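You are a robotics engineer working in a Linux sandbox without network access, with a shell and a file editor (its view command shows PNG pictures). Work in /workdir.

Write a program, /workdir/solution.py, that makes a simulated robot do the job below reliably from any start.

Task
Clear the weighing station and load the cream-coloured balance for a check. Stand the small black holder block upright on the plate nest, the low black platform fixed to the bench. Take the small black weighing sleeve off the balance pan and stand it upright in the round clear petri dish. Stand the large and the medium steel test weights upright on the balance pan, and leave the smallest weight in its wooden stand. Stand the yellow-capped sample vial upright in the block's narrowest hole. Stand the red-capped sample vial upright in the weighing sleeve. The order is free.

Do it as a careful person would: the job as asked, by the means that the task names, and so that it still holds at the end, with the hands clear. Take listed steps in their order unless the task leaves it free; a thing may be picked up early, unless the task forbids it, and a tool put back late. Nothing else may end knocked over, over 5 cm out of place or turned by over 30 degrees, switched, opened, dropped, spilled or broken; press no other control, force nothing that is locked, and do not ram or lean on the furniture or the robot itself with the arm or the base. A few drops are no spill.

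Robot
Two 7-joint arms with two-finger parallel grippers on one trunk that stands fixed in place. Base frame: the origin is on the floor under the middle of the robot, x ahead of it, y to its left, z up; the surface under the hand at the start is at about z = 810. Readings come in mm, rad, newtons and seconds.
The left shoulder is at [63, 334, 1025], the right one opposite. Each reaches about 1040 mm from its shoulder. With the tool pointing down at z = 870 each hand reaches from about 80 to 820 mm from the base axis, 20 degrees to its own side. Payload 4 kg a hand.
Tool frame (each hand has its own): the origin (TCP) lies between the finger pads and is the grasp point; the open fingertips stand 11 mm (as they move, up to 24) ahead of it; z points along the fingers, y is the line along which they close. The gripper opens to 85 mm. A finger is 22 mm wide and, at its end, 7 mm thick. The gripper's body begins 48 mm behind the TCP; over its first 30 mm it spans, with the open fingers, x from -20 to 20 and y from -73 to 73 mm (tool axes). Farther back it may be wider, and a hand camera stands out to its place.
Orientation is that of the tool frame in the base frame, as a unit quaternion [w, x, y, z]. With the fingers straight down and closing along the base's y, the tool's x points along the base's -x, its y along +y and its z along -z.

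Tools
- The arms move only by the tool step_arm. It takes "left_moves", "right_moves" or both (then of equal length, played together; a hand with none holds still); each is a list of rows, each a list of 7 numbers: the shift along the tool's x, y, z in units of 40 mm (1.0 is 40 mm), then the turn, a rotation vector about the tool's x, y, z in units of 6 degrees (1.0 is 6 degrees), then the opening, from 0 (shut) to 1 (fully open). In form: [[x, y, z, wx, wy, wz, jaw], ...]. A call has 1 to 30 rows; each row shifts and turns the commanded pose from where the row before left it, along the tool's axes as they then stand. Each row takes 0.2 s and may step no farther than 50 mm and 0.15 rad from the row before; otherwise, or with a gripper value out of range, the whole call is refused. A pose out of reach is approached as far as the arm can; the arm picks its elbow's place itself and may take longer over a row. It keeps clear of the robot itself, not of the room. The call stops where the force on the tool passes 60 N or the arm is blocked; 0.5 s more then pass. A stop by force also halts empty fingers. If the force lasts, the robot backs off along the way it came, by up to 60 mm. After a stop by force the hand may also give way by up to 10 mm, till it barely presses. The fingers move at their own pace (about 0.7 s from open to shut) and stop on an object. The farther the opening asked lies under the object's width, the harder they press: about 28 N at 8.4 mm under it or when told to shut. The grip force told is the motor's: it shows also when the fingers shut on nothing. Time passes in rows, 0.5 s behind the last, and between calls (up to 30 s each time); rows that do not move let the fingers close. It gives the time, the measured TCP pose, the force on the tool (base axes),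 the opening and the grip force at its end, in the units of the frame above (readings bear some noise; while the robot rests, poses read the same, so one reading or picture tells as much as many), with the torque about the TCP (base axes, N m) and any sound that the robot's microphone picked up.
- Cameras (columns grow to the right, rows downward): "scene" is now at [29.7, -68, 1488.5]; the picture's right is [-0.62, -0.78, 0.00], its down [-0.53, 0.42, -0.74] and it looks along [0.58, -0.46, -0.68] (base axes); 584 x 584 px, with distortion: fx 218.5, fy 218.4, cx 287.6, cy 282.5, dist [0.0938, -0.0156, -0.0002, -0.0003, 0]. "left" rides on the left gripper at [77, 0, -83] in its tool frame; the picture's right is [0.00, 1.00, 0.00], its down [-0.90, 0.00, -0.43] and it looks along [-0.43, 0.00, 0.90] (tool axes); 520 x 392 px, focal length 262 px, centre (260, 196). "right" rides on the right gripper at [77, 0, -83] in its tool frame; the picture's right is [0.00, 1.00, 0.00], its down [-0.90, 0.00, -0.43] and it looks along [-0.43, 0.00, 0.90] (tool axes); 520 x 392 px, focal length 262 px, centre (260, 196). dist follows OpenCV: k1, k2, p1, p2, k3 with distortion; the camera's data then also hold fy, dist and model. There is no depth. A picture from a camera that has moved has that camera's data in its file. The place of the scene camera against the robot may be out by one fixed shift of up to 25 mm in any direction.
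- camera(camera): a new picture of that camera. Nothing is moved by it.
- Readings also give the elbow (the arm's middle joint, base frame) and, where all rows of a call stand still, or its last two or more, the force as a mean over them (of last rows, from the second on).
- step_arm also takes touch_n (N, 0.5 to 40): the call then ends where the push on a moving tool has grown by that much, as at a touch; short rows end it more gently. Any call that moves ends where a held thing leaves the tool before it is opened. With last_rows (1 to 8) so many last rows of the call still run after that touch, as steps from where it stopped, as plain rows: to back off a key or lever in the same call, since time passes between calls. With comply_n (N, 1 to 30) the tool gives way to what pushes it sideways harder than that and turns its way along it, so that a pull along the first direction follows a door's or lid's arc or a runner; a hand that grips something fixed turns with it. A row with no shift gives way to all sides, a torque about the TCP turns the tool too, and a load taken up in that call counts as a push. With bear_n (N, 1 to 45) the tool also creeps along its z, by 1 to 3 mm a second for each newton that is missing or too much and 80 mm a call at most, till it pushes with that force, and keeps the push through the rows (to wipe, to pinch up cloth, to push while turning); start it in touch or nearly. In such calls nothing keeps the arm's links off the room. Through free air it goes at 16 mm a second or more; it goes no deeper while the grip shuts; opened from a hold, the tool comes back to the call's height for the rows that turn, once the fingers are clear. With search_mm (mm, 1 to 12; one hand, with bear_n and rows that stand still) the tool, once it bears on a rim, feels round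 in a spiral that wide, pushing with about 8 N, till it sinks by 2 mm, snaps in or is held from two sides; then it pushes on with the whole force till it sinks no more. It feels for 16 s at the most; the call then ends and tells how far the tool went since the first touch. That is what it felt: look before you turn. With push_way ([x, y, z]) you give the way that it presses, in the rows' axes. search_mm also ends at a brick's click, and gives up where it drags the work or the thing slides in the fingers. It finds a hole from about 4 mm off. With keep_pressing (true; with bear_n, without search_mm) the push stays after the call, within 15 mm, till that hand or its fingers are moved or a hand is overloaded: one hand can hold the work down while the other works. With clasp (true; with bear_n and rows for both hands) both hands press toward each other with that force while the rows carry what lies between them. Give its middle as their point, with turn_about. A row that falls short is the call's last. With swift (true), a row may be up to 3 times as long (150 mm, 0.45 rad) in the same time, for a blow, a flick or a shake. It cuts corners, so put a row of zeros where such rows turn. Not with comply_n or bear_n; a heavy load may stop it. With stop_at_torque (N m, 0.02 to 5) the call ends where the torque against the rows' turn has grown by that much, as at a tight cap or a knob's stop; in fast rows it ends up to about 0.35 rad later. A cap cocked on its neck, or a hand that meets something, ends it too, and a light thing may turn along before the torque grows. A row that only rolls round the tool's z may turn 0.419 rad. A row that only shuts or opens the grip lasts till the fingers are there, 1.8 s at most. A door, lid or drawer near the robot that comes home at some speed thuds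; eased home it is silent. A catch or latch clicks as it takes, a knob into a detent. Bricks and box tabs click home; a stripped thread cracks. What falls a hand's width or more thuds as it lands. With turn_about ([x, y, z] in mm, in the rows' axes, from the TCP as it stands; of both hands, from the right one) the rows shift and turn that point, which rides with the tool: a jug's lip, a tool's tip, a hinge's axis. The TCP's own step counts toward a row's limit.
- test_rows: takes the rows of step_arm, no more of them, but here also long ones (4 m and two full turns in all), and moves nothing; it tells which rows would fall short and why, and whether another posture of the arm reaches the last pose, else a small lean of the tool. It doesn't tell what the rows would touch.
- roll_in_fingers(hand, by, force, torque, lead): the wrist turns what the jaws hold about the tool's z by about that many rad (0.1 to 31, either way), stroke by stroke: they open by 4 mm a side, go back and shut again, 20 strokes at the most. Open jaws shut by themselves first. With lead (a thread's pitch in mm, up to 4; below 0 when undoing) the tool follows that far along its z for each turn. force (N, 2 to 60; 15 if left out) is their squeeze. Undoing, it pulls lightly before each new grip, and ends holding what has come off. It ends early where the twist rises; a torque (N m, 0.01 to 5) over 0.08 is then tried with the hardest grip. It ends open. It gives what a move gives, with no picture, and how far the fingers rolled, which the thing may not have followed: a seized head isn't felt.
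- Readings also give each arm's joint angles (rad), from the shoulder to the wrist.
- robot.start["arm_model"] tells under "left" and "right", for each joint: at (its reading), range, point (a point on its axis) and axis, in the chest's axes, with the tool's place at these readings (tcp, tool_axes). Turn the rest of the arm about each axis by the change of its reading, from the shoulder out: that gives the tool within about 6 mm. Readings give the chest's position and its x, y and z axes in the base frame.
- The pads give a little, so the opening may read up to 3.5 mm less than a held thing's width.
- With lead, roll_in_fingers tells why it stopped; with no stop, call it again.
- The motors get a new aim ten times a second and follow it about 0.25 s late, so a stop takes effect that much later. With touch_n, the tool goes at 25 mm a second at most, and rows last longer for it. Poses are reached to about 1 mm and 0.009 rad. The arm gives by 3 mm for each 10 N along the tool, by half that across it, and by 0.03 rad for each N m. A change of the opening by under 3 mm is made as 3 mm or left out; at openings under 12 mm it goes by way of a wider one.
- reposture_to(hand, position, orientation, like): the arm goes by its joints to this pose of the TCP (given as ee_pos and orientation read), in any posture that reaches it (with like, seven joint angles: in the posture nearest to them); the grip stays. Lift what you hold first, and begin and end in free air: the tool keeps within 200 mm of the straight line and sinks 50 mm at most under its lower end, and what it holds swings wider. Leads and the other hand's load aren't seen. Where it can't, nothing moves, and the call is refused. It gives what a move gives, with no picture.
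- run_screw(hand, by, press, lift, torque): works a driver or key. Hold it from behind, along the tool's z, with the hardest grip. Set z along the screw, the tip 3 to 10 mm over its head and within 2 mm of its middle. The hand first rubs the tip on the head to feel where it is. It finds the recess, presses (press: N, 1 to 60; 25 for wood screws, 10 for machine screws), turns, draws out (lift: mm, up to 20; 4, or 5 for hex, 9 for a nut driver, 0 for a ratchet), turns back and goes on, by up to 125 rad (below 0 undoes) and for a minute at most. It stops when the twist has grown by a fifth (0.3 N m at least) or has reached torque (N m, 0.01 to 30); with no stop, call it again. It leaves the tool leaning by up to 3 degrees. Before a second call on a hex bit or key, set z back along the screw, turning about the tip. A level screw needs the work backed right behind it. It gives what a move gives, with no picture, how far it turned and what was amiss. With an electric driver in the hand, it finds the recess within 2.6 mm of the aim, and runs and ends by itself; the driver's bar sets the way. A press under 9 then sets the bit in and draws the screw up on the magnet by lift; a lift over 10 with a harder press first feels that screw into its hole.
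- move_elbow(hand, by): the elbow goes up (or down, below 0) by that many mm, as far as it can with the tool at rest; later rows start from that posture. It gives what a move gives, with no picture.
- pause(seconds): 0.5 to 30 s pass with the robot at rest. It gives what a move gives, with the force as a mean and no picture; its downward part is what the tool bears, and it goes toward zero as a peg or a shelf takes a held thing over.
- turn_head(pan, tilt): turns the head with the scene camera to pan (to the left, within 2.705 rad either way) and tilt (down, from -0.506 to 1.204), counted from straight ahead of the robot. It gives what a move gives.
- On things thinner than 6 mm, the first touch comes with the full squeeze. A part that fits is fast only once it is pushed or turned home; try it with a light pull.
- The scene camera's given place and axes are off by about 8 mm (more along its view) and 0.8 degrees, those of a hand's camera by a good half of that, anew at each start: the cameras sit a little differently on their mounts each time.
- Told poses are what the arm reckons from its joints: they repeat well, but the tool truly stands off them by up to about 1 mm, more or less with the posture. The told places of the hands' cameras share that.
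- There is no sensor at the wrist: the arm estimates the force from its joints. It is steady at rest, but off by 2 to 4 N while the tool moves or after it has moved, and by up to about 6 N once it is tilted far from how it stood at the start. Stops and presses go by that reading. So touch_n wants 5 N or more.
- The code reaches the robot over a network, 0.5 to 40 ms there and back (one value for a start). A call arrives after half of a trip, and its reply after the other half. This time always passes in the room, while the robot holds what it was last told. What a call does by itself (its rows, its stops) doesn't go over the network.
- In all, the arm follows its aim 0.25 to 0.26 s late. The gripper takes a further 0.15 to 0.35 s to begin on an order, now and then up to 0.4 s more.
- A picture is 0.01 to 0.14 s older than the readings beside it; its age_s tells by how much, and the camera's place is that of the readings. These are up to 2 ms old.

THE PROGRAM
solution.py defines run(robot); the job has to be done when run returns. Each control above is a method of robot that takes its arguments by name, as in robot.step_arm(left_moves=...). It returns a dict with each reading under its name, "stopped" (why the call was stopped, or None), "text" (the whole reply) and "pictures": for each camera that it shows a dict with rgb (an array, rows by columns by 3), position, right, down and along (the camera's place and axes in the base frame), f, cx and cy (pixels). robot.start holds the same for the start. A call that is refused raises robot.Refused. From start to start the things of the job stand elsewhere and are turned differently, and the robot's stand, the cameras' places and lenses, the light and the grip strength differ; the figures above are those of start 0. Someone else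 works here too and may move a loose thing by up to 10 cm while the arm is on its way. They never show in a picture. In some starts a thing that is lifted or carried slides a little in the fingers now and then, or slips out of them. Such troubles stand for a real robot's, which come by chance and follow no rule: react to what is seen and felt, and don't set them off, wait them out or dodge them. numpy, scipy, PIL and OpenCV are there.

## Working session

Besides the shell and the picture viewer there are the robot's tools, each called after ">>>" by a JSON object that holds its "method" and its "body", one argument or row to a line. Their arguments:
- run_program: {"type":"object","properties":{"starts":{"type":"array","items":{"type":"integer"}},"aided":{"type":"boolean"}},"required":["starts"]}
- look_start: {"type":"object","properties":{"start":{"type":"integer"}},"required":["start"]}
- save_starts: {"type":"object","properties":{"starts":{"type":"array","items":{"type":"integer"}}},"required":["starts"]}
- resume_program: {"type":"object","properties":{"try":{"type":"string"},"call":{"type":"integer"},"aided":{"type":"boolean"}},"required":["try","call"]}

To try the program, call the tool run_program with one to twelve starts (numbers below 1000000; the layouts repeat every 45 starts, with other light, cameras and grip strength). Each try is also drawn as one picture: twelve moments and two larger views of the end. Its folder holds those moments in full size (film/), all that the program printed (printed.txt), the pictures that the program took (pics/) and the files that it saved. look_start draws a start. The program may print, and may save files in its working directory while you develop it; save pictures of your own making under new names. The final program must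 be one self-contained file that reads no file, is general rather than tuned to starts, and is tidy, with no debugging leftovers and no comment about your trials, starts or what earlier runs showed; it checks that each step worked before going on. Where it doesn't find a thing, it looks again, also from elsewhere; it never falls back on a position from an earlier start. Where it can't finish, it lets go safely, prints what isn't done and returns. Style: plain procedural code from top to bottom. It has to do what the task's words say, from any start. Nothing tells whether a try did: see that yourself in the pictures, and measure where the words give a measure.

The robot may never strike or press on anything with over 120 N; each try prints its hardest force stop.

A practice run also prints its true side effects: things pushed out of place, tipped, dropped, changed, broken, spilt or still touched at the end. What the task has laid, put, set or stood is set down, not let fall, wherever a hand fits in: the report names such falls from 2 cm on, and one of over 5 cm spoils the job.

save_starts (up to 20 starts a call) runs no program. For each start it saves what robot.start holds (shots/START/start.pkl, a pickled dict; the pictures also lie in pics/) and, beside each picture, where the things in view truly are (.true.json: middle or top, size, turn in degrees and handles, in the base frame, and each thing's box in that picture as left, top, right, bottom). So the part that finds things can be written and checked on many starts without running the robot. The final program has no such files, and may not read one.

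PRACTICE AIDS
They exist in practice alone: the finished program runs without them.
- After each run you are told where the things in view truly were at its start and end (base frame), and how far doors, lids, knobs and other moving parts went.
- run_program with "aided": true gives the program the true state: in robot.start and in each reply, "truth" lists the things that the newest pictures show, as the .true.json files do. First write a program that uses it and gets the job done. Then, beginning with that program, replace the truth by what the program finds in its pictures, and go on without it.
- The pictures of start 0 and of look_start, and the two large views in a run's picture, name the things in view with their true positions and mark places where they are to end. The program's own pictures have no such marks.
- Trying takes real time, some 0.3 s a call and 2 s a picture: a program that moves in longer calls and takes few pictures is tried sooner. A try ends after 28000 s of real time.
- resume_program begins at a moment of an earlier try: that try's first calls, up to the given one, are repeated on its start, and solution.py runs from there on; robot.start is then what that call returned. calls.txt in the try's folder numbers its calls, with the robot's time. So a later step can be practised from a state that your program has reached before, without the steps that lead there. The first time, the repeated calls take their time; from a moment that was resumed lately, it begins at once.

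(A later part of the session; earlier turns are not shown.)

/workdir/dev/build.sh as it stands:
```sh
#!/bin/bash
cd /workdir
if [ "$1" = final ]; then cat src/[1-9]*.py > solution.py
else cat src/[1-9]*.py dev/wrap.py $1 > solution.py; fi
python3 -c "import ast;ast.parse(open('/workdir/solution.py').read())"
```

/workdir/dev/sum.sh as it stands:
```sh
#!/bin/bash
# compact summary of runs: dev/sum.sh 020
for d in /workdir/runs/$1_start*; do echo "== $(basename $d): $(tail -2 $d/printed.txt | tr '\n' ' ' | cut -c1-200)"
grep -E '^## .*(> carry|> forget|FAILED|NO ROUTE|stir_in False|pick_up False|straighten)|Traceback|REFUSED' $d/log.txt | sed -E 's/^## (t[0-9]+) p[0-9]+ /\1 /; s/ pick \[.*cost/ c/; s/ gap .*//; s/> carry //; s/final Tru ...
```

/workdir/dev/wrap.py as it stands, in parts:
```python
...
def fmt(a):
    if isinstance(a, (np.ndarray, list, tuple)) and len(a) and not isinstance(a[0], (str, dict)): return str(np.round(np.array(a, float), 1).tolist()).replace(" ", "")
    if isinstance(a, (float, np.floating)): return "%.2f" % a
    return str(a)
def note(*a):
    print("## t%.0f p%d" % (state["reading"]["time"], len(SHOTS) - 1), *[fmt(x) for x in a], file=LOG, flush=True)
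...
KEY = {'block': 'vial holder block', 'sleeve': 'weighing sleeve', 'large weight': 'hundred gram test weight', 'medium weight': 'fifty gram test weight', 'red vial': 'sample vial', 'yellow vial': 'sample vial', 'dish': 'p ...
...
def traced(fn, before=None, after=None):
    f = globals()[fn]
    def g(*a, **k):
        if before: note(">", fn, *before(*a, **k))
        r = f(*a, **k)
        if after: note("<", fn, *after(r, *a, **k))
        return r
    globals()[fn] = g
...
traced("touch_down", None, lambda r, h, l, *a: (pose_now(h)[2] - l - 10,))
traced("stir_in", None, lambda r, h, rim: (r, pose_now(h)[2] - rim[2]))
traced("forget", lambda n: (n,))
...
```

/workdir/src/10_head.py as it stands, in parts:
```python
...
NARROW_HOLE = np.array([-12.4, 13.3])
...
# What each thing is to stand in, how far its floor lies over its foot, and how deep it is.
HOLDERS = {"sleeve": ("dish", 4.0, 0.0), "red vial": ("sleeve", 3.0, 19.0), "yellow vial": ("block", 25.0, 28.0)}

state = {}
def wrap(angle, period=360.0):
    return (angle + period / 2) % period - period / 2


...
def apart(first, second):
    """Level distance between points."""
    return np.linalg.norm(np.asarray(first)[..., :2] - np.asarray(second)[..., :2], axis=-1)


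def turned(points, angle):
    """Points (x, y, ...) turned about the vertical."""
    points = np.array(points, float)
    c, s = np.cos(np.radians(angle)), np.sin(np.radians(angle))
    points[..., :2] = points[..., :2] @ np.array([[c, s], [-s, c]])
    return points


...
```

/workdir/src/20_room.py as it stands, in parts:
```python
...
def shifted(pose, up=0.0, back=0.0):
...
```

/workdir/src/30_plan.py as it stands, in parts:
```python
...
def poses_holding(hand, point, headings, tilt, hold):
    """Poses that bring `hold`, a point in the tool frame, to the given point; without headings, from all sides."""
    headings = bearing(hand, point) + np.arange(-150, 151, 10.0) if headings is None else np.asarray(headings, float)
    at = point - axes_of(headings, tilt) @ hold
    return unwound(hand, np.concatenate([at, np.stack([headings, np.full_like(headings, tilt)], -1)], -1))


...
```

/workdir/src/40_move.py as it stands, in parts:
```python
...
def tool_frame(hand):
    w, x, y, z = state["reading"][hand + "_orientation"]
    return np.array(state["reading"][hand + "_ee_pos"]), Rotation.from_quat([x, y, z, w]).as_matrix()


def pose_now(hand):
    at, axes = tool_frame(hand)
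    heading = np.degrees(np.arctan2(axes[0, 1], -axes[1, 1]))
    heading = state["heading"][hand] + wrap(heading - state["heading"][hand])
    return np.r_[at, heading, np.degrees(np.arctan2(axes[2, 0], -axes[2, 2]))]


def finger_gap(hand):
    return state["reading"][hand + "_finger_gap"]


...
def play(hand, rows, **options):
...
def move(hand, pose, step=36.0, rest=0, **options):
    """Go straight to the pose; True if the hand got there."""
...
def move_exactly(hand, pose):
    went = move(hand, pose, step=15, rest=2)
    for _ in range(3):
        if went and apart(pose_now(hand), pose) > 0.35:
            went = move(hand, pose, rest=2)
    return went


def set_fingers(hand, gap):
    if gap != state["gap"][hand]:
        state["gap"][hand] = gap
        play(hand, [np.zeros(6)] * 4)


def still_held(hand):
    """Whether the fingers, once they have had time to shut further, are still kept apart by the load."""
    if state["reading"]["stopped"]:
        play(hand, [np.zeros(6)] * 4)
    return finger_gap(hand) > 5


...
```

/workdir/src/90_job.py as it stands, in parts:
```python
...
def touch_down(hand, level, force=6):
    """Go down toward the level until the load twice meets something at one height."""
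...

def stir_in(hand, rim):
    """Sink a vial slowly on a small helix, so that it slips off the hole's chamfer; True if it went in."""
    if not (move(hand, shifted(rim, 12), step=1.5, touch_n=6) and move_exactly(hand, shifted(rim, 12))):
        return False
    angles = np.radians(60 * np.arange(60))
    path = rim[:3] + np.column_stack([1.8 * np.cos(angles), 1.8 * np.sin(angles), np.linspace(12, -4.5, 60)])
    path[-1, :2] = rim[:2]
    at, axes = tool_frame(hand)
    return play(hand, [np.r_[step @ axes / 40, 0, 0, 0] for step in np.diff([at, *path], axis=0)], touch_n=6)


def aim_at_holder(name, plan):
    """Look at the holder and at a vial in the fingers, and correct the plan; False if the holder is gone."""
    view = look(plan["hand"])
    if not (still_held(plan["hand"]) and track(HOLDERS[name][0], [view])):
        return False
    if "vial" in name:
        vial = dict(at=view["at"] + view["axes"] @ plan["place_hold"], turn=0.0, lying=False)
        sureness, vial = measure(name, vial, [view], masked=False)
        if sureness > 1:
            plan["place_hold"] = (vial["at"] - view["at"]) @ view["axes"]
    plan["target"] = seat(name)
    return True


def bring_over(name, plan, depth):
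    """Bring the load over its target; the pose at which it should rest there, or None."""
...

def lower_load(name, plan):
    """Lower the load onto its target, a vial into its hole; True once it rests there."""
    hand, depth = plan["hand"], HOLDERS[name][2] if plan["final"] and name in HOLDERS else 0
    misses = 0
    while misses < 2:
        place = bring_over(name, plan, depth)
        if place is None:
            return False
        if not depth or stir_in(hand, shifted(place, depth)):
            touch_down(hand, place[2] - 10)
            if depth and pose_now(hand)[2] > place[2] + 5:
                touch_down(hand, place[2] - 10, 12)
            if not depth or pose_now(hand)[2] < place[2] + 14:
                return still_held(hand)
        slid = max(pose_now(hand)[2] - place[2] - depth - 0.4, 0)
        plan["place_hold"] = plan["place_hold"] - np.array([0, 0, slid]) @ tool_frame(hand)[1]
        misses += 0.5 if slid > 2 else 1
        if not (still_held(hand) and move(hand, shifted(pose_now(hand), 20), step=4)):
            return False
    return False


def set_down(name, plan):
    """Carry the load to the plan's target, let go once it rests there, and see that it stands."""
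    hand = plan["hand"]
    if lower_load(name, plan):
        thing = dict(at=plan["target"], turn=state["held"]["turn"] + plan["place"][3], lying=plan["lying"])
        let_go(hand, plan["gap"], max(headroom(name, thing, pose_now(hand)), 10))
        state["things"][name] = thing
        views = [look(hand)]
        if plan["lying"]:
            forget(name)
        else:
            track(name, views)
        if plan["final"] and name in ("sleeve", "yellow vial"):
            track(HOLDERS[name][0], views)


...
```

```bash
cd /workdir; awk '/## t777/,/## t917/' runs/024_start24/log.txt | cut -c1-150 | sed -E 's/ q \[.*\]//' | sed -n 12,110p
```

```text
540 step r 8 t788.4 [514.5,-920.8,867.2] F [-1.7,-1.6,-1.8] gap 29.2 0.1  
541 step r 4 t790.1 [514.7,-920.6,867.1] F [-0.8,-1.0,-1.8] gap 13.3 31.4  
542 step r 3 t791.2 [515.0,-920.9,881.5] F [-1.7,-0.9,-3.4] gap 13.3 31.8  
## t791 p54 < pick_up True 13.30
543 step r 3 t792.4 [514.6,-920.5,955.0] F [-3.9,-2.1,-3.1] gap 13.3 31.6  
544 step r 8 t794.5 [396.2,-674.5,977.9] F [-2.0,0.6,-1.8] gap 12.9 31.4  
## t796 p55   measure block views 1 r 7 sure 2.29 bench [-0.3,-0.5,839.0] shift [-1.4,0.4] err[-0.5,1.8] dturn -0.0 
## t796 p55   measure yellow vial views 1 r 7 sure 2.30 bench [-1.0,32.1,920.9] shift [0.0,-0.5] err[-1.4,0.4] tilt 1 in hand
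547 step r 2 t796.5 [395.8,-724.3,976.9] F [-2.1,-0.5,-1.7] gap 12.9 31.9  
548 step r 3 t797.7 [395.5,-724.4,977.3] F [-2.5,-0.2,-1.3] gap 12.9 31.5  
549 step r 3 t798.8 [396.1,-725.1,977.1] F [-2.0,-0.2,-2.2] gap 12.9 32.2  
550 step r 3 t799.9 [395.2,-724.7,977.2] F [-1.6,-0.4,-1.9] gap 12.9 31.7  
551 step r 3 t801.0 [395.2,-724.7,977.1] F [-1.4,-0.3,-1.7] gap 12.9 32.1  
552 step r 17 t804.9 [395.7,-725.4,951.5] F [-1.5,-0.8,-1.3] gap 12.9 31.7  
553 step r 3 t806.0 [395.8,-725.4,952.0] F [-1.3,-0.6,-1.2] gap 12.9 31.9  
554 step r 3 t807.1 [395.3,-725.0,953.0] F [-1.8,-0.4,-0.7] gap 12.9 32.1  
555 step r 11 t809.3 [395.5,-725.1,949.6] F [-1.3,0.0,-0.8] gap 12.9 32.6 stopped in row 8 (right hand): the force o
556 step r 1 t810.0 [395.6,-725.3,951.7] F [-1.1,-1.2,-2.8] gap 12.9 32.2  
557 step r 3 t811.1 [395.1,-725.7,952.5] F [-2.0,-0.8,-2.2] gap 12.9 31.4  
558 step r 3 t812.2 [396.2,-726.3,951.4] F [-1.4,-1.2,-1.6] gap 12.9 31.4  
559 step r 3 t813.3 [395.2,-725.6,952.8] F [-1.1,-1.2,-2.1] gap 12.9 31.7  
560 step r 3 t814.5 [395.7,-726.5,951.8] F [0.5,-1.7,-1.9] gap 12.9 31.7  
561 step r 10 t816.6 [396.3,-727.0,949.7] F [-0.3,-1.8,-1.4] gap 12.9 31.6 stopped in row 8 (right hand): the force 
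562 step r 1 t817.3 [395.4,-726.3,952.0] F [-1.6,-1.6,-1.3] gap 12.9 32.0  
563 step r 3 t818.4 [396.2,-724.3,951.9] F [-0.8,-0.7,-1.1] gap 12.9 31.9  
564 step r 3 t819.5 [395.4,-723.7,952.0] F [-0.7,-1.3,-2.4] gap 12.9 31.8  
565 step r 10 t821.6 [395.8,-723.5,950.0] F [-1.5,-0.7,-2.1] gap 12.9 31.9 stopped in row 8 (right hand): the force 
566 step r 1 t822.3 [395.9,-723.8,952.0] F [-2.2,-1.0,-1.3] gap 12.9 32.0  
567 step r 3 t823.4 [395.8,-724.9,951.8] F [-1.8,-0.4,-2.7] gap 12.9 31.7  
568 step r 3 t824.5 [396.3,-725.6,952.3] F [-2.5,-0.5,-2.3] gap 12.9 31.6  
569 step r 11 t826.7 [397.0,-725.6,949.8] F [-2.1,-0.3,-1.8] gap 12.9 31.4 stopped in row 8 (right hand): the force 
570 step r 1 t827.4 [396.8,-725.5,951.8] F [-2.2,-2.0,-2.7] gap 12.9 32.4  
571 step r 3 t828.5 [394.3,-724.3,952.3] F [-1.3,-2.0,-3.1] gap 12.9 32.0  
572 step r 11 t830.5 [394.3,-724.5,949.6] F [-1.7,-2.0,-1.7] gap 12.9 31.8 stopped in row 7 (right hand): the force 
573 step r 1 t831.2 [394.5,-724.6,952.1] F [-2.0,-2.3,-2.0] gap 12.9 32.0  
574 step r 3 t832.3 [396.6,-724.0,951.8] F [-1.4,-2.7,-2.9] gap 12.9 31.7  
575 step r 10 t834.2 [396.3,-724.2,949.6] F [-1.8,-2.2,-2.2] gap 12.9 32.1 stopped in row 7 (right hand): the force 
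576 step r 1 t834.9 [396.6,-724.2,952.2] F [-1.4,-1.6,-2.3] gap 12.9 31.5  
577 step r 3 t836.0 [394.7,-725.0,952.3] F [-1.2,-1.9,-1.9] gap 12.9 31.4  
578 step r 3 t837.1 [394.6,-725.0,952.2] F [-1.2,-1.8,-1.9] gap 12.9 31.8  
579 step r 3 t838.2 [394.7,-726.2,952.0] F [-1.3,-2.3,-2.0] gap 12.9 31.7  
580 step r 3 t839.3 [393.5,-725.5,951.9] F [-1.3,-2.7,-1.7] gap 12.9 31.9  
581 step r 10 t841.1 [394.4,-725.5,949.9] F [-0.1,-1.5,-0.6] gap 12.9 31.8 stopped in row 6 (right hand): the force 
582 step r 1 t841.9 [394.5,-725.6,952.0] F [0.0,-2.2,-2.2] gap 12.9 31.8  
583 step r 3 t843.0 [395.7,-726.8,951.9] F [-1.6,-1.5,-1.9] gap 12.9 31.8  
584 step r 3 t844.1 [395.2,-727.2,952.4] F [-1.4,-1.3,-1.9] gap 12.9 32.3  
585 step r 3 t845.2 [395.3,-727.2,951.4] F [-1.1,-1.4,-1.7] gap 12.9 32.2  
586 step r 10 t847.2 [395.0,-727.4,949.8] F [-0.8,-1.4,-1.5] gap 12.9 31.9 stopped in row 7 (right hand): the force 
587 step r 1 t847.9 [395.7,-727.1,951.8] F [-1.0,-1.7,-3.1] gap 12.9 31.8  
588 step r 3 t849.0 [395.5,-723.0,951.9] F [-1.4,-2.1,-0.8] gap 12.9 32.2  
589 step r 3 t850.1 [395.5,-722.9,952.1] F [-1.7,-2.0,-0.3] gap 12.9 31.8  
590 step r 10 t852.4 [396.0,-722.8,949.8] F [-1.3,-2.1,-1.7] gap 12.9 31.6 stopped in row 9 (right hand): the force 
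591 step r 1 t853.1 [396.0,-722.8,952.0] F [-1.2,-2.0,-3.3] gap 12.9 31.9  
592 step r 3 t854.2 [397.3,-724.5,951.7] F [-1.7,-2.2,-2.6] gap 12.9 32.5  
593 step r 3 t855.3 [398.1,-725.1,952.8] F [-2.1,-1.4,-2.5] gap 12.9 31.9  
594 step r 11 t857.5 [398.3,-725.3,950.0] F [-2.3,-1.6,-1.8] gap 12.9 31.8 stopped in row 8 (right hand): the force 
595 step r 1 t858.2 [398.4,-725.0,952.0] F [-1.8,-1.4,-2.1] gap 12.9 31.8  
596 step r 3 t859.3 [393.7,-725.1,951.9] F [-1.9,-2.2,-1.3] gap 12.9 31.9  
597 step r 3 t860.4 [392.1,-725.1,951.8] F [-2.1,-1.8,-2.6] gap 12.9 31.9  
598 step r 3 t861.5 [393.6,-724.9,952.5] F [-1.4,-1.5,-1.7] gap 12.9 32.1  
599 step r 11 t863.5 [394.1,-725.0,950.0] F [-1.3,-1.8,-1.4] gap 12.9 31.9 stopped in row 7 (right hand): the force 
600 step r 1 t864.2 [394.0,-724.0,951.5] F [-1.6,-2.3,-0.7] gap 12.9 31.5  
601 step r 3 t865.4 [396.8,-727.3,952.1] F [-1.6,-1.9,-1.1] gap 12.9 31.7  
602 step r 3 t866.5 [396.6,-727.4,952.0] F [-0.8,-2.2,-1.4] gap 12.9 31.9  
603 step r 3 t867.6 [396.6,-726.3,952.3] F [-0.4,-1.8,-1.5] gap 12.9 32.0  
604 step r 3 t868.7 [396.6,-727.6,952.0] F [-2.3,-0.2,-1.5] gap 12.9 32.0  
605 step r 10 t870.5 [397.0,-726.9,949.8] F [-2.9,-0.5,0.1] gap 12.9 31.7 stopped in row 7 (right hand): the force o
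606 step r 1 t871.3 [396.7,-727.0,952.1] F [-3.5,-0.9,-1.0] gap 12.9 32.1  
607 step r 3 t872.4 [394.3,-722.6,952.0] F [-0.6,-2.2,-2.0] gap 12.9 31.7  
608 step r 10 t874.3 [394.6,-722.7,949.8] F [-0.6,-1.7,-1.2] gap 12.9 31.5 stopped in row 7 (right hand): the force 
609 step r 1 t875.1 [394.7,-722.8,951.9] F [-0.6,-1.1,-2.1] gap 12.9 31.6  
610 step r 3 t876.2 [395.9,-722.9,951.8] F [-1.5,-1.7,-1.8] gap 12.9 31.7  
611 step r 3 t877.3 [397.2,-722.8,952.1] F [-1.7,-2.7,-1.6] gap 12.9 32.0  
612 step r 3 t878.4 [397.1,-722.8,952.2] F [-2.2,-2.3,-2.5] gap 12.9 31.8  
613 step r 3 t879.5 [396.4,-723.6,952.2] F [-1.5,-2.4,-2.8] gap 12.9 32.0  
614 step r 11 t881.5 [396.4,-723.1,949.9] F [-2.1,-2.5,-1.6] gap 12.9 31.6 stopped in row 7 (right hand): the force 
615 step r 1 t882.2 [396.1,-723.0,951.9] F [-1.3,-2.6,-2.7] gap 12.9 31.7  
616 step r 3 t883.3 [394.0,-726.6,951.9] F [-1.5,-2.3,-3.1] gap 12.9 31.9  
617 step r 3 t884.4 [394.6,-727.6,951.7] F [-2.0,-0.8,-2.9] gap 12.9 31.5  
618 step r 3 t885.5 [394.9,-726.8,952.4] F [-2.8,-1.7,-1.9] gap 12.9 32.0  
619 step r 3 t886.7 [394.9,-726.8,952.4] F [-2.9,-1.2,-2.6] gap 12.9 32.2  
620 step r 11 t888.7 [394.8,-726.6,949.9] F [-2.4,-1.2,-1.1] gap 12.9 31.2 stopped in row 8 (right hand): the force 
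621 step r 1 t889.4 [394.7,-726.5,951.7] F [-1.0,-2.3,-2.8] gap 12.9 32.0  
622 step r 3 t890.5 [396.5,-726.0,951.8] F [-0.8,-2.2,-2.8] gap 12.9 31.6  
623 step r 3 t891.6 [397.9,-725.9,952.9] F [-1.0,-2.3,-2.3] gap 12.9 31.7  
624 step r 3 t892.8 [398.1,-725.9,951.8] F [-2.1,-2.0,-1.5] gap 12.9 31.7  
625 step r 3 t893.9 [397.3,-726.5,951.8] F [-1.6,-1.9,-1.8] gap 12.9 32.4  
626 step r 10 t895.8 [397.6,-726.7,949.7] F [-2.3,-0.8,0.2] gap 12.9 31.5 stopped in row 7 (right hand): the force o
627 step r 1 t896.5 [397.6,-726.5,952.0] F [-2.2,-0.6,-2.8] gap 12.9 32.1  
628 step r 3 t897.6 [393.0,-723.9,952.0] F [-0.5,-1.8,-3.5] gap 12.9 32.2  
629 step r 3 t898.7 [393.9,-723.1,951.9] F [-0.7,-1.6,-3.3] gap 12.9 31.7  
630 step r 3 t899.8 [393.9,-724.0,952.5] F [-1.3,-1.9,-2.3] gap 12.9 32.0  
631 step r 3 t900.9 [394.0,-723.9,952.4] F [-1.6,-2.4,-1.6] gap 12.9 31.8  
632 step r 11 t902.9 [393.7,-723.3,950.0] F [-1.7,-1.4,-0.5] gap 12.9 31.4 stopped in row 7 (right hand): the force 
633 step r 1 t903.6 [393.8,-723.4,952.0] F [-1.7,-1.6,-1.2] gap 12.9 31.8  
634 step r 3 t904.7 [396.7,-724.3,952.0] F [-2.1,-1.6,-1.9] gap 12.9 32.0  
635 step r 3 t905.8 [398.2,-724.2,951.8] F [-2.3,-1.4,-1.8] gap 12.9 32.2  
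636 step r 3 t906.9 [397.4,-723.2,951.7] F [-1.7,-1.9,-1.5] gap 12.9 31.9  
637 step r 3 t908.0 [398.0,-724.1,952.7] F [-1.9,-1.5,-2.0] gap 12.9 31.2  
```

```bash
cd /workdir; python3 - <<'EOF'
import re
p='src/90_job.py'; s=open(p).read()
a=s.index('def stir_in'); b=s.index('def aim_at_holder')
s=s[:a]+'''def sway_down(hand, rim):
    """Sink a vial slowly onto the rim, swaying from finger to finger so that it finds the hole."""
    if move(hand, shifted(rim, 2), step=1.5, touch_n=6) and move_exactly(hand, shifted(rim, 2)):
        at, axes = tool_frame(hand)
        sway = np.outer(1.5 * np.sin(np.radians(60 * np.arange(1, 31))), axes[:, 1])
        path = rim[:3] + sway + np.outer(np.linspace(2, -3, 30), [0, 0, 1])
        play(hand, [np.r_[step @ axes / 40, 0, 0, 0] for step in np.diff([at, *path], axis=0)], touch_n=7)


'''+s[b:]
a=s.index('def lower_load'); b=s.index('def set_down')
s=s[:a]+'''def lower_load(name, plan):
    """Lower the load onto its target, a vial into its hole; True once it rests there."""
    hand, depth = plan["hand"], HOLDERS[name][2] if plan["final"] and name in HOLDERS else 0
    for back in (0, 0, 0.9, -0.9, 1.8, -1.8, 0.5, -0.5, 2.7, -2.7):
        place = bring_over(name, plan, depth)
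        if place is None:
            return False
        if depth:
            sway_down(hand, shifted(place, depth, back))
        touch_down(hand, place[2] - 10)
        if depth and 5 < pose_now(hand)[2] - place[2] < depth - 4:
            touch_down(hand, place[2] - 10, 12)
        if not depth or pose_now(hand)[2] < place[2] + 13:
            return still_held(hand)
        slid = max(pose_now(hand)[2] - place[2] - depth - 0.4, 0)
        plan["place_hold"] = plan["place_hold"] - np.array([0, 0, slid]) @ tool_frame(hand)[1]
        if not (still_held(hand) and move(hand, shifted(pose_now(hand), 20), step=4)):
            return False
    return False


'''+s[b:]
open(p,'w').write(s)
p='src/10_head.py'; s=open(p).read()
s=s.replace('("sleeve", 3.0, 19.0)','("sleeve", 3.0, 17.0)')
open(p,'w').write(s)
p='dev/wrap.py'; s=open(p).read()
s=s.replace('''traced("stir_in", None, lambda r, h, rim: (r, pose_now(h)[2] - rim[2]))''','''traced("sway_down", None, lambda r, h, rim: (bool(state["reading"]["stopped"]), pose_now(h)[2] - rim[2]))''')
open(p,'w').write(s)
EOF
cat > dev/exp_sway.py <<'EOF'

BIAS = np.zeros(2); OUT = []
def ecc(h, name, heading):
    T = state["reading"].get("truth") or []
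    try:
        v = min([t for t in T if t["name"] == "sample vial"], key=lambda t: apart(t["centre"], pose_now(h)))
        o = [t for t in T if t["name"] == KEY[HOLDERS[name][0]]][0]
    except (ValueError, IndexError): return "?"
    c = np.array(o.get("centre", o.get("top"))[:2])
    if name == "yellow vial": c = c + turned(NARROW_HOLE, o["yaw"])
    return fmt(turned(np.array(v["centre"][:2]) - c, -heading)) + "t%s" % v.get("tilt", 0)
_sway = sway_down
def sway_down(h, rim):
    _sway(h, rim + np.r_[turned(BIAS, rim[3]), 0, 0, 0])
    OUT.append("%s z%.1f%s" % (ecc(h, state["held"]["name"], rim[3]), pose_now(h)[2] - rim[2], "!" if state["reading"]["stopped"] else ""))
_lower_load = lower_load
def lower_load(name, plan):
    if "vial" not in name or not plan["final"] or name in DONE: return _lower_load(name, plan)
    DONE.append(name); h, depth = plan["hand"], HOLDERS[name][2]; rng = np.random.default_rng(int(abs(plan["pick"][0]) * 10))
    for trial in range(NTRIALS):
        BIAS[:] = turned([1.2 * (trial % 2), 0], rng.uniform(0, 360)); OUT.clear()
        ok = _lower_load(name, plan); e = BIAS.copy(); BIAS[:] = 0
        rest = pose_now(h)[2] - poses_holding(h, plan["target"], [0], plan["place_tilt"], plan["place_hold"])[0][2]
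        note("TRIAL", name, "tilt", plan["place"][4], e, ok, "n", len(OUT), "rest", rest, "gap", finger_gap(h), "|", " ; ".join(OUT))
        if not ok or trial == NTRIALS - 1: return ok
        set_fingers(h, 29.0); plan["place_hold"] = plan["hold"].copy()
        p = pose_now(h); p[2] = poses_holding(h, plan["target"], [p[3]], plan["place_tilt"], plan["hold"])[0][2]; move_exactly(h, p); set_fingers(h, 0.0)
        move(h, shifted(pose_now(h), depth + 22), step=4)
DONE = []; NTRIALS = 8
_begin = begin
def begin(robot):
    _begin(robot); state["tries"]["large weight"] = state["tries"]["medium weight"] = 9
def check_work(): pass
EOF
dev/build.sh dev/exp_sway.py; sed -i 's/stir_in False/sway_down True/' dev/sum.sh; dev/lt 024_start14 0 170 | tail -30; dev/lt 024_start0 340 470
```

```text
t36 p6 < fit_bench [397.1,-718.4,0.0] 0.40
t115 p20 dish v2 sure 2.23 bench [391.1,127.8,810.0] shift [1.1,0.8] err[0.5,1.6] 
t115 p20 < identify dish True
t115 p20 < identify block True
t115 p20 < identify red vial True
t115 p20 < identify yellow vial True
t115 p20 < identify large weight True
t115 p20 < identify medium weight True
t155 p22 sleeve v2 sure 1.01 bench [304.1,480.5,868.0] shift [-0.6,-0.1] err[20.1,23.0] 
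t170 p24 sleeve v2 sure 0.92 bench [-10.6,546.3,810.0] shift [-1.6,2.2] err[-294.9,87.5] 
t170 p24 < identify sleeve False
t170 p24 > carry block right pick [764.8,-383.7,860.5,-95.2,-10.0] place [407.3,-725.4,889.5,-48.7,-10.0] cost 4.70 final True gap 60.00
t346 p40 TRIAL red vial tilt 22.00 search 0 [-1.3,0.7] False n 4 rest 16.33 vialtilt 4 gap 14.40 | [-1.2,1.6]t0 ; [-12.5,-9.9]t4 ; z-2.7 ; None
t351 p41 sleeve v1 sure 0.35 bench [218.4,-94.9,814.0] shift [-7.1,5.2] err[-20.0,2.9] 
t351 p41 > forget sleeve
t351 p41 < set_down red vial held True 14.40
t368 p41 < touch_down 1.23
t373 p42 red vial v1 sure 2.95 bench [201.5,70.5,810.0] shift [1.5,0.5] err[-0.6,0.5] 
t373 p42 < set_down red vial held False 29.30
t373 p42 > search_around [225.6,-100.1,829.0] ['sleeve']
t392 p46 sleeve v2 sure 1.82 bench [238.5,-97.3,814.0] shift [-0.1,0.5] err[0.0,0.3] 
t392 p46 < identify sleeve True
t392 p46 dish v2 sure 1.72 bench [226.1,-100.6,810.0] shift [0.5,-0.1] err[0.7,0.2] 
t392 p46 > carry red vial right pick [646.2,-638.4,862.3,-58.0,30.0] place [679.3,-809.9,869.3,-17.6,30.0] cost 0.07 final True gap 29.00
t400 p47 red vial v1 sure 2.55 bench [202.0,70.5,810.0] shift [0.5,0.0] err[-0.1,0.5] 
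t400 p47 red vial v1 sure 2.55 bench [202.0,70.5,810.0] shift [0.0,0.0] err[-0.1,0.5] 
t405 p48 red vial v1 sure 2.94 bench [201.7,70.8,810.0] shift [-0.2,0.2] err[-0.3,0.7] 
t405 p48 red vial v2 sure 3.05 bench [201.7,70.6,810.0] shift [0.0,-0.1] err[-0.3,0.6] 
t411 p48 < pick_up True 14.90
t417 p49 sleeve v1 sure 1.58 bench [238.5,-97.8,814.0] shift [0.0,-0.5] err[0.0,-0.2] 
t417 p49 red vial v1 sure 2.87 bench [186.5,-81.2,862.9] shift [0.5,-0.1] err[0.2,-0.1] tilt 1 in hand
t439 p49 < stir_in True -2.12
t451 p49 < touch_down -0.22
t456 p50 red vial v1 sure 2.93 bench [237.8,-97.4,817.0] shift [-0.6,0.5] err[-0.6,0.3] 
t456 p50 < set_down red vial held False 29.30
t456 p50 > carry block right pick [837.5,-523.1,861.3,-38.6,30.0] place [441.4,-713.0,890.3,5.4,30.0] cost 0.25 final True gap 65.00
t462 p51 block v1 sure 2.24 bench [393.6,189.6,810.0] shift [0.2,0.8] err[-1.5,1.0] dturn 0.0 
t462 p51 block v1 sure 2.24 bench [393.6,189.6,810.0] shift [0.0,0.0] err[-1.5,1.0] dturn 0.0 
t467 p52 block v1 sure 2.09 bench [394.8,188.9,810.0] shift [1.2,-0.6] err[-0.3,0.3] dturn -0.8 
t467 p52 block v2 sure 2.24 bench [394.1,189.3,810.0] shift [-0.8,0.4] err[-1.0,0.7] dturn 0.4 
```

>>> {"method": "run_program", "body": {
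  "starts": [14,24,29,17,0,26],
  "aided": true
}}

```text
start 14: the program ran to its end; ended at 1467 s after 932 calls; force stops 0; side effects: none; picture: runs/025_start14/film.png
truly, at the start (base frame, mm): vial holder block middle [767.0, -371.0, 836.0], turned 84.0 degrees; plate nest top [396.0, -716.0, 839.0], turned 0.0 degrees; weighing sleeve top [701.0, -234.0, 871.0], turned 102.0 degrees; petri dish top [788.0, -587.0, 814.0], turned 140.0 degrees; hundred gram test weight middle [257.0, -483.0, 829.0], turned 152.0 degrees; weighing pan top [692.0, -253.0, 868.0], turned 0.0 degrees; fifty gram test weight middle [276.0, -352.0, 825.0], turned 7.0 degrees; sample vial middle [616.0, -844.0, 833.0], turned 53.0 degrees; holder block narrow hole top [752.0, -382.0, 835.0], turned 84.0 degrees; sample vial middle [353.0, -372.0, 833.0], turned 34.0 degrees; glass vial middle [387.0, -599.0, 962.0], turned 30.0 degrees; rear clamp jaw middle [387.0, -577.0, 925.0], slid to -1.1 (shut -1.0, open 3.0); front clamp jaw middle [387.0, -620.0, 925.0], slid to -1.1 (shut -1.0, open 3.0); vial clamp module middle [387.0, -592.0, 875.0], turned 0.0 degrees; air hose middle [442.0, -486.0, 838.0]; clamp sensor lead middle [426.0, -485.0, 821.0]
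truly, at the end (base frame, mm): vial holder block middle [399.0, -702.0, 865.0], turned 86.0 degrees; plate nest top [396.0, -716.0, 839.0], turned 0.0 degrees; weighing sleeve top [765.0, -574.0, 817.0], turned 36.0 degrees; petri dish top [788.0, -587.0, 814.0], turned 140.0 degrees; hundred gram test weight middle [257.0, -483.0, 829.0], turned 152.0 degrees; weighing pan top [692.0, -253.0, 868.0], turned 0.0 degrees; fifty gram test weight middle [276.0, -352.0, 825.0], turned 7.0 degrees; sample vial middle [385.0, -715.0, 887.0], turned 178.0 degrees; holder block narrow hole top [385.0, -714.0, 864.0], turned 86.0 degrees; sample vial middle [765.0, -574.0, 840.0], turned -2.0 degrees; emergency stop middle [85.0, -719.0, 899.0], slid to 0.0 (shut 0.0, open 6.0); clamp valve middle [82.0, -795.0, 862.0], turned to 0.0 degrees (shut 0.0, open 90.0); air pump switch middle [22.0, -795.0, 862.0], turned to 0.0 degrees (shut 0.0, open 90.0); sample vial middle [190.0, -915.0, 836.0], turned -12.0 degrees; glass vial middle [387.0, -599.0, 962.0], turned 30.0 degrees; sample vial middle [230.0, -915.0, 836.0], turned 19.0 degrees
truly, parts that move: rear clamp jaw slides from -1 (shut) to 3 (open) mm: -1.1 at the start, -1.1 to -1.1 on the way, -1.1 at the end; front clamp jaw slides from -1 (shut) to 3 (open) mm: -1.1 at the start, -1.1 to -1.1 on the way, -1.1 at the end; clamp valve turns from 0 (shut) to 90 (open) degrees: 0 at the start, 0 to 0 on the way, 0 at the end; air pump switch turns from 0 (shut) to 90 (open) degrees: 0 at the start, 0 to 0 on the way, 0 at the end; emergency stop slides from 0 (shut) to 6 (open) mm: 0 at the start, 0 to 0 on the way, 0 at the end; balance power key slides from 0 (shut) to 2 (open) mm: -0 at the start, -0 to -0 on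 the way, -0 at the end; balance calibrate key slides from 0 (shut) to 2 (open) mm: -0 at the start, -0 to -0 on the way, -0 at the end; balance tare key slides from 0 (shut) to 2 (open) mm: -0 at the start, -0 to -0 on the way, -0 at the end
Not done: large weight is not in its place; medium weight is not in its place.
sim 1467 s, cpu 54 s, 93 pictures, tries 0124992

start 24: the program ran to its end; ended at 1837 s after 1146 calls; force stops 0; side effects: none; picture: runs/025_start24/film.png
truly, at the start (base frame, mm): vial holder block middle [446.0, -311.0, 836.0], turned 107.0 degrees; plate nest top [396.0, -716.0, 839.0], turned 0.0 degrees; weighing sleeve top [721.0, -246.0, 871.0], turned 108.0 degrees; petri dish top [551.0, -632.0, 814.0], turned -143.0 degrees; hundred gram test weight middle [300.0, -494.0, 829.0], turned 116.0 degrees; weighing pan top [692.0, -253.0, 868.0], turned 0.0 degrees; fifty gram test weight middle [256.0, -266.0, 825.0], turned -29.0 degrees; sample vial middle [519.0, -928.0, 833.0], turned -132.0 degrees; holder block narrow hole top [437.0, -327.0, 835.0], turned 107.0 degrees; sample vial middle [452.0, -367.0, 833.0], turned 113.0 degrees; glass vial middle [387.0, -599.0, 962.0], turned 30.0 degrees; rear clamp jaw middle [387.0, -577.0, 925.0], slid to -1.1 (shut -1.0, open 3.0); vial cap middle [464.0, -193.0, 946.0], turned -89.0 degrees; vial cap middle [444.0, -193.0, 946.0], turned -58.0 degrees; vial cap middle [484.0, -193.0, 946.0], turned -114.0 degrees; vial cap middle [404.0, -253.0, 946.0], turned 52.0 degrees
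truly, at the end (base frame, mm): vial holder block middle [391.0, -709.0, 865.0], turned 128.0 degrees; plate nest top [396.0, -716.0, 839.0], turned 0.0 degrees; weighing sleeve top [530.0, -624.0, 817.0], turned 62.0 degrees; petri dish top [552.0, -633.0, 814.0], turned -143.0 degrees; hundred gram test weight middle [300.0, -494.0, 829.0], turned 116.0 degrees; weighing pan top [692.0, -253.0, 868.0], turned 0.0 degrees; fifty gram test weight middle [256.0, -266.0, 825.0], turned -29.0 degrees; sample vial middle [389.0, -727.0, 887.0], turned -165.0 degrees; holder block narrow hole top [388.0, -727.0, 864.0], turned 128.0 degrees; sample vial middle [530.0, -624.0, 840.0], turned 127.0 degrees; emergency stop middle [85.0, -719.0, 899.0], slid to 0.0 (shut 0.0, open 6.0); clamp valve middle [82.0, -795.0, 862.0], turned to 0.0 degrees (shut 0.0, open 90.0); air pump switch middle [22.0, -795.0, 862.0], turned to 0.0 degrees (shut 0.0, open 90.0); glass vial middle [387.0, -599.0, 962.0], turned 30.0 degrees; sample vial middle [190.0, -915.0, 836.0], turned -12.0 degrees; sample vial middle [230.0, -915.0, 836.0], turned 19.0 degrees
truly, parts that move: rear clamp jaw slides from -1 (shut) to 3 (open) mm: -1.1 at the start, -1.1 to -1.1 on the way, -1.1 at the end; front clamp jaw slides from -1 (shut) to 3 (open) mm: -1.1 at the start, -1.1 to -1.1 on the way, -1.1 at the end; balance calibrate key slides from 0 (shut) to 2 (open) mm: -0 at the start, -0 to -0 on the way, -0 at the end; balance tare key slides from 0 (shut) to 2 (open) mm: -0 at the start, -0 to -0 on the way, -0 at the end; balance power key slides from 0 (shut) to 2 (open) mm: -0 at the start, -0 to -0 on the way, -0 at the end; emergency stop slides from 0 (shut) to 6 (open) mm: 0 at the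 start, 0 to 0 on the way, 0 at the end; clamp valve turns from 0 (shut) to 90 (open) degrees: 0 at the start, 0 to 0 on the way, 0 at the end; air pump switch turns from 0 (shut) to 90 (open) degrees: 0 at the start, 0 to 0 on the way, 0 at the end
Not done: large weight is not in its place; medium weight is not in its place.
sim 1836 s, cpu 47 s, 88 pictures, tries 0111991

start 29: the program ran to its end; ended at 1046 s after 620 calls; force stops 0; side effects: none; picture: runs/025_start29/film.png
truly, at the start (base frame, mm): vial holder block middle [710.0, -27.0, 836.0], turned 127.0 degrees; plate nest top [715.0, -509.0, 839.0], turned 45.0 degrees; weighing sleeve top [573.0, 10.0, 871.0], turned -126.0 degrees; petri dish top [839.0, -423.0, 814.0], turned -4.0 degrees; hundred gram test weight middle [436.0, -417.0, 829.0], turned -126.0 degrees; weighing pan top [598.0, 27.0, 868.0], turned 45.0 degrees; fifty gram test weight middle [397.0, -203.0, 825.0], turned -39.0 degrees; sample vial middle [1007.0, -309.0, 833.0], turned -35.0 degrees; holder block narrow hole top [707.0, -45.0, 835.0], turned 127.0 degrees; sample vial middle [510.0, -391.0, 833.0], turned 175.0 degrees; glass vial middle [626.0, -433.0, 962.0], turned 75.0 degrees; rear clamp jaw middle [611.0, -418.0, 925.0], slid to -1.1 (shut -1.0, open 3.0); vial cap middle [408.0, -77.0, 946.0], turned -69.0 degrees; vial cap middle [422.0, -91.0, 946.0], turned -91.0 degrees; vial cap middle [394.0, -91.0, 946.0], turned -44.0 degrees; vial cap middle [436.0, -105.0, 946.0], turned -120.0 degrees
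truly, at the end (base frame, mm): vial holder block middle [719.0, -506.0, 865.0], turned 85.0 degrees; weighing sleeve top [836.0, -427.0, 817.0], turned -137.0 degrees; petri dish top [839.0, -423.0, 814.0], turned -4.0 degrees; hundred gram test weight middle [436.0, -417.0, 829.0], turned -126.0 degrees; weighing pan top [598.0, 27.0, 868.0], turned 45.0 degrees; holder block narrow hole top [705.0, -518.0, 864.0], turned 85.0 degrees; sample vial middle [836.0, -427.0, 840.0], turned -132.0 degrees; barrier belt middle [295.0, 769.0, 929.0], its own corners [[14.0, 1040.0, 905.0], [577.0, 498.0, 905.0], [577.0, 498.0, 955.0], [14.0, 1040.0, 955.0]], 8% lying open; shaker run key middle [405.0, -821.0, 876.0], slid to -0.0 (shut 0.0, open 2.0); mains switch middle [371.0, -967.0, 862.0], turned to 90.0 degrees (shut 0.0, open 90.0); shaker speed dial middle [415.0, -923.0, 862.0], turned to -60.0 degrees (shut -60.0, open 60.0); barrier belt middle [75.0, 501.0, 929.0], its own corners [[-227.0, 793.0, 905.0], [376.0, 209.0, 905.0], [376.0, 209.0, 955.0], [-227.0, 793.0, 955.0]], 8% lying open; shaker heat dial middle [462.0, -876.0, 862.0], turned to -60.0 degrees (shut -60.0, open 60.0); emergency stop middle [498.0, -731.0, 899.0], slid to 0.0 (shut 0.0, open 6.0)
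truly, parts that move: rear clamp jaw slides from -1 (shut) to 3 (open) mm: -1.1 at the start, -1.1 to -1.1 on the way, -1.1 at the end; front clamp jaw slides from -1 (shut) to 3 (open) mm: -1.1 at the start, -1.1 to -1.1 on the way, -1.1 at the end; balance power key slides from 0 (shut) to 2 (open) mm: -0 at the start, -0 to -0 on the way, -0 at the end; balance tare key slides from 0 (shut) to 2 (open) mm: -0 at the start, -0 to -0 on the way, -0 at the end; emergency stop slides from 0 (shut) to 6 (open) mm: 0 at the start, 0 to 0 on the way, 0 at the end; clamp valve turns from 0 (shut) to 90 (open) degrees: 0 at the start, 0 to 0 on the way, 0 at the end; air pump switch turns from 0 (shut) to 90 (open) degrees: 0 at the start, 0 to 0 on the way, 0 at the end; shaker run key slides from 0 (shut) to 2 (open) mm: -0 at the start, -0 to -0 on the way, -0 at the end
Not done: large weight is not in its place; medium weight is not in its place.
sim 1046 s, cpu 40 s, 58 pictures, tries 0111991

start 17: the program ran to its end; ended at 2503 s after 1605 calls; force stops 0; side effects: none; picture: runs/025_start17/film.png
truly, at the start (base frame, mm): vial holder block middle [384.0, -343.0, 836.0], turned 37.0 degrees; plate nest top [346.0, -716.0, 839.0], turned 0.0 degrees; weighing sleeve top [664.0, -275.0, 871.0], turned -177.0 degrees; petri dish top [729.0, -631.0, 814.0], turned -72.0 degrees; hundred gram test weight middle [241.0, -545.0, 829.0], turned 45.0 degrees; weighing pan top [642.0, -253.0, 868.0], turned 0.0 degrees; fifty gram test weight middle [202.0, -245.0, 825.0], turned -18.0 degrees; sample vial middle [643.0, -793.0, 833.0], turned 90.0 degrees; holder block narrow hole top [366.0, -340.0, 835.0], turned 37.0 degrees;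 sample vial middle [267.0, -331.0, 833.0], turned 20.0 degrees; glass vial middle [337.0, -599.0, 962.0], turned 30.0 degrees; rear clamp jaw middle [337.0, -577.0, 925.0], slid to -1.1 (shut -1.0, open 3.0); front clamp jaw middle [337.0, -620.0, 925.0], slid to -1.1 (shut -1.0, open 3.0); vial cap middle [374.0, -193.0, 946.0], turned -53.0 degrees; vial cap middle [394.0, -193.0, 946.0], turned -58.0 degrees; vial cap middle [354.0, -193.0, 946.0], turned 165.0 degrees
truly, at the end (base frame, mm): vial holder block middle [348.0, -714.0, 865.0], turned 38.0 degrees; plate nest top [346.0, -716.0, 839.0], turned 0.0 degrees; weighing sleeve top [752.0, -644.0, 817.0], turned -164.0 degrees; petri dish top [733.0, -631.0, 814.0], turned -72.0 degrees; hundred gram test weight middle [241.0, -545.0, 829.0], turned 45.0 degrees; weighing pan top [642.0, -253.0, 868.0], turned 0.0 degrees; fifty gram test weight middle [202.0, -245.0, 825.0], turned -18.0 degrees; sample vial middle [329.0, -711.0, 887.0], turned 120.0 degrees; holder block narrow hole top [329.0, -711.0, 864.0], turned 38.0 degrees; sample vial middle [752.0, -644.0, 840.0], turned -64.0 degrees; emergency stop middle [35.0, -719.0, 899.0], slid to 0.0 (shut 0.0, open 6.0); glass vial middle [337.0, -599.0, 962.0], turned 30.0 degrees; front clamp jaw middle [337.0, -620.0, 925.0], slid to -1.1 (shut -1.0, open 3.0); clamp valve middle [32.0, -795.0, 862.0], turned to 0.0 degrees (shut 0.0, open 90.0); sample vial middle [180.0, -915.0, 836.0], turned 19.0 degrees; sample vial middle [140.0, -915.0, 836.0], turned -12.0 degrees
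truly, parts that move: rear clamp jaw slides from -1 (shut) to 3 (open) mm: -1.1 at the start, -1.1 to -1.1 on the way, -1.1 at the end; front clamp jaw slides from -1 (shut) to 3 (open) mm: -1.1 at the start, -1.1 to -1.1 on the way, -1.1 at the end; balance calibrate key slides from 0 (shut) to 2 (open) mm: -0 at the start, -0 to -0 on the way, -0 at the end; emergency stop slides from 0 (shut) to 6 (open) mm: 0 at the start, 0 to 0 on the way, 0 at the end; clamp valve turns from 0 (shut) to 90 (open) degrees: 0 at the start, 0 to 0 on the way, 0 at the end; balance tare key slides from 0 (shut) to 2 (open) mm: -0 at the start, -0 to -0 on the way, -0 at the end; balance power key slides from 0 (shut) to 2 (open) mm: -0 at the start, -0 to -0 on the way, -0 at the end
Not done: large weight is not in its place; medium weight is not in its place.
sim 2503 s, cpu 52 s, 114 pictures, tries 0121991

start 0: the program ran to its end; ended at 1476 s after 934 calls; force stops 0; side effects: none; picture: runs/025_start0/film.png
truly, at the start (base frame, mm): vial holder block middle [845.0, -528.0, 836.0], turned 140.0 degrees; plate nest top [447.0, -716.0, 839.0], turned 0.0 degrees; weighing sleeve top [742.0, -253.0, 871.0], turned 0.0 degrees; petri dish top [672.0, -815.0, 814.0], turned 111.0 degrees; hundred gram test weight middle [365.0, -231.0, 829.0], turned -79.0 degrees; weighing pan top [742.0, -253.0, 868.0], turned 0.0 degrees; fifty gram test weight middle [419.0, -327.0, 825.0], turned -111.0 degrees; sample vial middle [408.0, -771.0, 833.0], turned -64.0 degrees; holder block narrow hole top [846.0, -546.0, 835.0], turned 140.0 degrees; sample vial middle [316.0, -227.0, 833.0], turned 104.0 degrees; vial cap middle [534.0, -193.0, 946.0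], turned -114.0 degrees; vial cap middle [514.0, -193.0, 946.0], turned -89.0 degrees; vial cap middle [494.0, -193.0, 946.0], turned -58.0 degrees; vial cap middle [474.0, -193.0, 946.0], turned -53.0 degrees; vial cap middle [534.0, -213.0, 946.0], turned -136.0 degrees; glass vial middle [534.0, -193.0, 926.0], turned -114.0 degrees
truly, at the end (base frame, mm): vial holder block middle [448.0, -710.0, 865.0], turned 135.0 degrees; plate nest top [447.0, -716.0, 839.0], turned 0.0 degrees; weighing sleeve top [660.0, -797.0, 817.0], turned -38.0 degrees; petri dish top [673.0, -815.0, 814.0], turned 111.0 degrees; hundred gram test weight middle [365.0, -231.0, 829.0], turned -79.0 degrees; weighing pan top [742.0, -253.0, 868.0], turned 0.0 degrees; fifty gram test weight middle [419.0, -327.0, 825.0], turned -111.0 degrees; sample vial middle [448.0, -729.0, 887.0], turned 126.0 degrees; holder block narrow hole top [448.0, -729.0, 864.0], turned 135.0 degrees; sample vial middle [660.0, -797.0, 840.0], turned 130.0 degrees; emergency stop middle [135.0, -719.0, 899.0], slid to 0.0 (shut 0.0, open 6.0); clamp valve middle [132.0, -795.0, 862.0], turned to 0.0 degrees (shut 0.0, open 90.0); air pump switch middle [72.0, -795.0, 862.0], turned to 0.0 degrees (shut 0.0, open 90.0); sample vial middle [240.0, -915.0, 836.0], turned -12.0 degrees; shaker heat dial middle [7.0, -796.0, 862.0], turned to -60.0 degrees (shut -60.0, open 60.0); shaker run key middle [6.0, -717.0, 876.0], slid to -0.0 (shut 0.0, open 2.0)
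truly, parts that move: rear clamp jaw slides from -1 (shut) to 3 (open) mm: -1.1 at the start, -1.1 to -1.1 on the way, -1.1 at the end; front clamp jaw slides from -1 (shut) to 3 (open) mm: -1.1 at the start, -1.1 to -1.1 on the way, -1.1 at the end; emergency stop slides from 0 (shut) to 6 (open) mm: 0 at the start, 0 to 0 on the way, 0 at the end; clamp valve turns from 0 (shut) to 90 (open) degrees: 0 at the start, 0 to 0 on the way, 0 at the end; air pump switch turns from 0 (shut) to 90 (open) degrees: 0 at the start, 0 to 0 on the way, 0 at the end; shaker heat dial turns from -60 (shut) to 60 (open) degrees: -60 at the start, -60 to -60 on the way, -60 at the end; shaker run key slides from 0 (shut) to 2 (open) mm: -0 at the start, -0 to -0 on the way, -0 at the end; balance calibrate key slides from 0 (shut) to 2 (open) mm: -0 at the start, -0 to -0 on the way, -0 at the end
Not done: large weight is not in its place; medium weight is not in its place.
sim 1476 s, cpu 68 s, 97 pictures, tries 0213991

start 26: the program ran to its end; ended at 1114 s after 683 calls; force stops 0; side effects: none; picture: runs/025_start26/film.png
truly, at the start (base frame, mm): vial holder block middle [684.0, -479.0, 836.0], turned -1.0 degrees; plate nest top [346.0, -716.0, 839.0], turned 0.0 degrees; weighing sleeve top [627.0, -249.0, 871.0], turned -173.0 degrees; petri dish top [703.0, -622.0, 814.0], turned 96.0 degrees; hundred gram test weight middle [234.0, -250.0, 829.0], turned 96.0 degrees; weighing pan top [642.0, -253.0, 868.0], turned 0.0 degrees; fifty gram test weight middle [341.0, -303.0, 825.0], turned 90.0 degrees; sample vial middle [683.0, -767.0, 833.0], turned -162.0 degrees; holder block narrow hole top [672.0, -465.0, 835.0], turned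 -1.0 degrees; sample vial middle [273.0, -329.0, 833.0], turned -145.0 degrees; glass vial middle [337.0, -599.0, 962.0], turned 30.0 degrees; rear clamp jaw middle [337.0, -577.0, 925.0], slid to -1.1 (shut -1.0, open 3.0); front clamp jaw middle [337.0, -620.0, 925.0], slid to -1.1 (shut -1.0, open 3.0); vial cap middle [434.0, -193.0, 946.0], turned -114.0 degrees; vial cap middle [414.0, -193.0, 946.0], turned -89.0 degrees; vial cap middle [434.0, -213.0, 946.0], turned -136.0 degrees
truly, at the end (base frame, mm): vial holder block middle [343.0, -717.0, 865.0], turned -43.0 degrees; plate nest top [346.0, -716.0, 839.0], turned 0.0 degrees; weighing sleeve top [718.0, -632.0, 817.0], turned 154.0 degrees; petri dish top [704.0, -623.0, 814.0], turned 96.0 degrees; hundred gram test weight middle [234.0, -250.0, 829.0], turned 96.0 degrees; weighing pan top [642.0, -253.0, 868.0], turned 0.0 degrees; fifty gram test weight middle [341.0, -303.0, 825.0], turned 90.0 degrees; sample vial middle [344.0, -700.0, 887.0], turned -148.0 degrees; holder block narrow hole top [343.0, -699.0, 864.0], turned -43.0 degrees; sample vial middle [717.0, -632.0, 840.0], turned -17.0 degrees; emergency stop middle [35.0, -719.0, 899.0], slid to 0.0 (shut 0.0, open 6.0); glass vial middle [337.0, -599.0, 962.0], turned 30.0 degrees; front clamp jaw middle [337.0, -620.0, 925.0], slid to -1.1 (shut -1.0, open 3.0); clamp valve middle [32.0, -795.0, 862.0], turned to 0.0 degrees (shut 0.0, open 90.0); sample vial middle [180.0, -915.0, 836.0], turned 19.0 degrees; sample vial middle [140.0, -915.0, 836.0], turned -12.0 degrees
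truly, parts that move: rear clamp jaw slides from -1 (shut) to 3 (open) mm: -1.1 at the start, -1.1 to -1.1 on the way, -1.1 at the end; front clamp jaw slides from -1 (shut) to 3 (open) mm: -1.1 at the start, -1.1 to -1.1 on the way, -1.1 at the end; emergency stop slides from 0 (shut) to 6 (open) mm: 0 at the start, 0 to 0 on the way, 0 at the end; clamp valve turns from 0 (shut) to 90 (open) degrees: 0 at the start, 0 to 0 on the way, 0 at the end; balance calibrate key slides from 0 (shut) to 2 (open) mm: -0 at the start, -0 to -0 on the way, -0 at the end; balance tare key slides from 0 (shut) to 2 (open) mm: -0 at the start, -0 to -0 on the way, -0 at the end; balance power key slides from 0 (shut) to 2 (open) mm: -0 at the start, -0 to -0 on the way, -0 at the end
Not done: large weight is not in its place; medium weight is not in its place.
sim 1114 s, cpu 41 s, 64 pictures, tries 0121991
```

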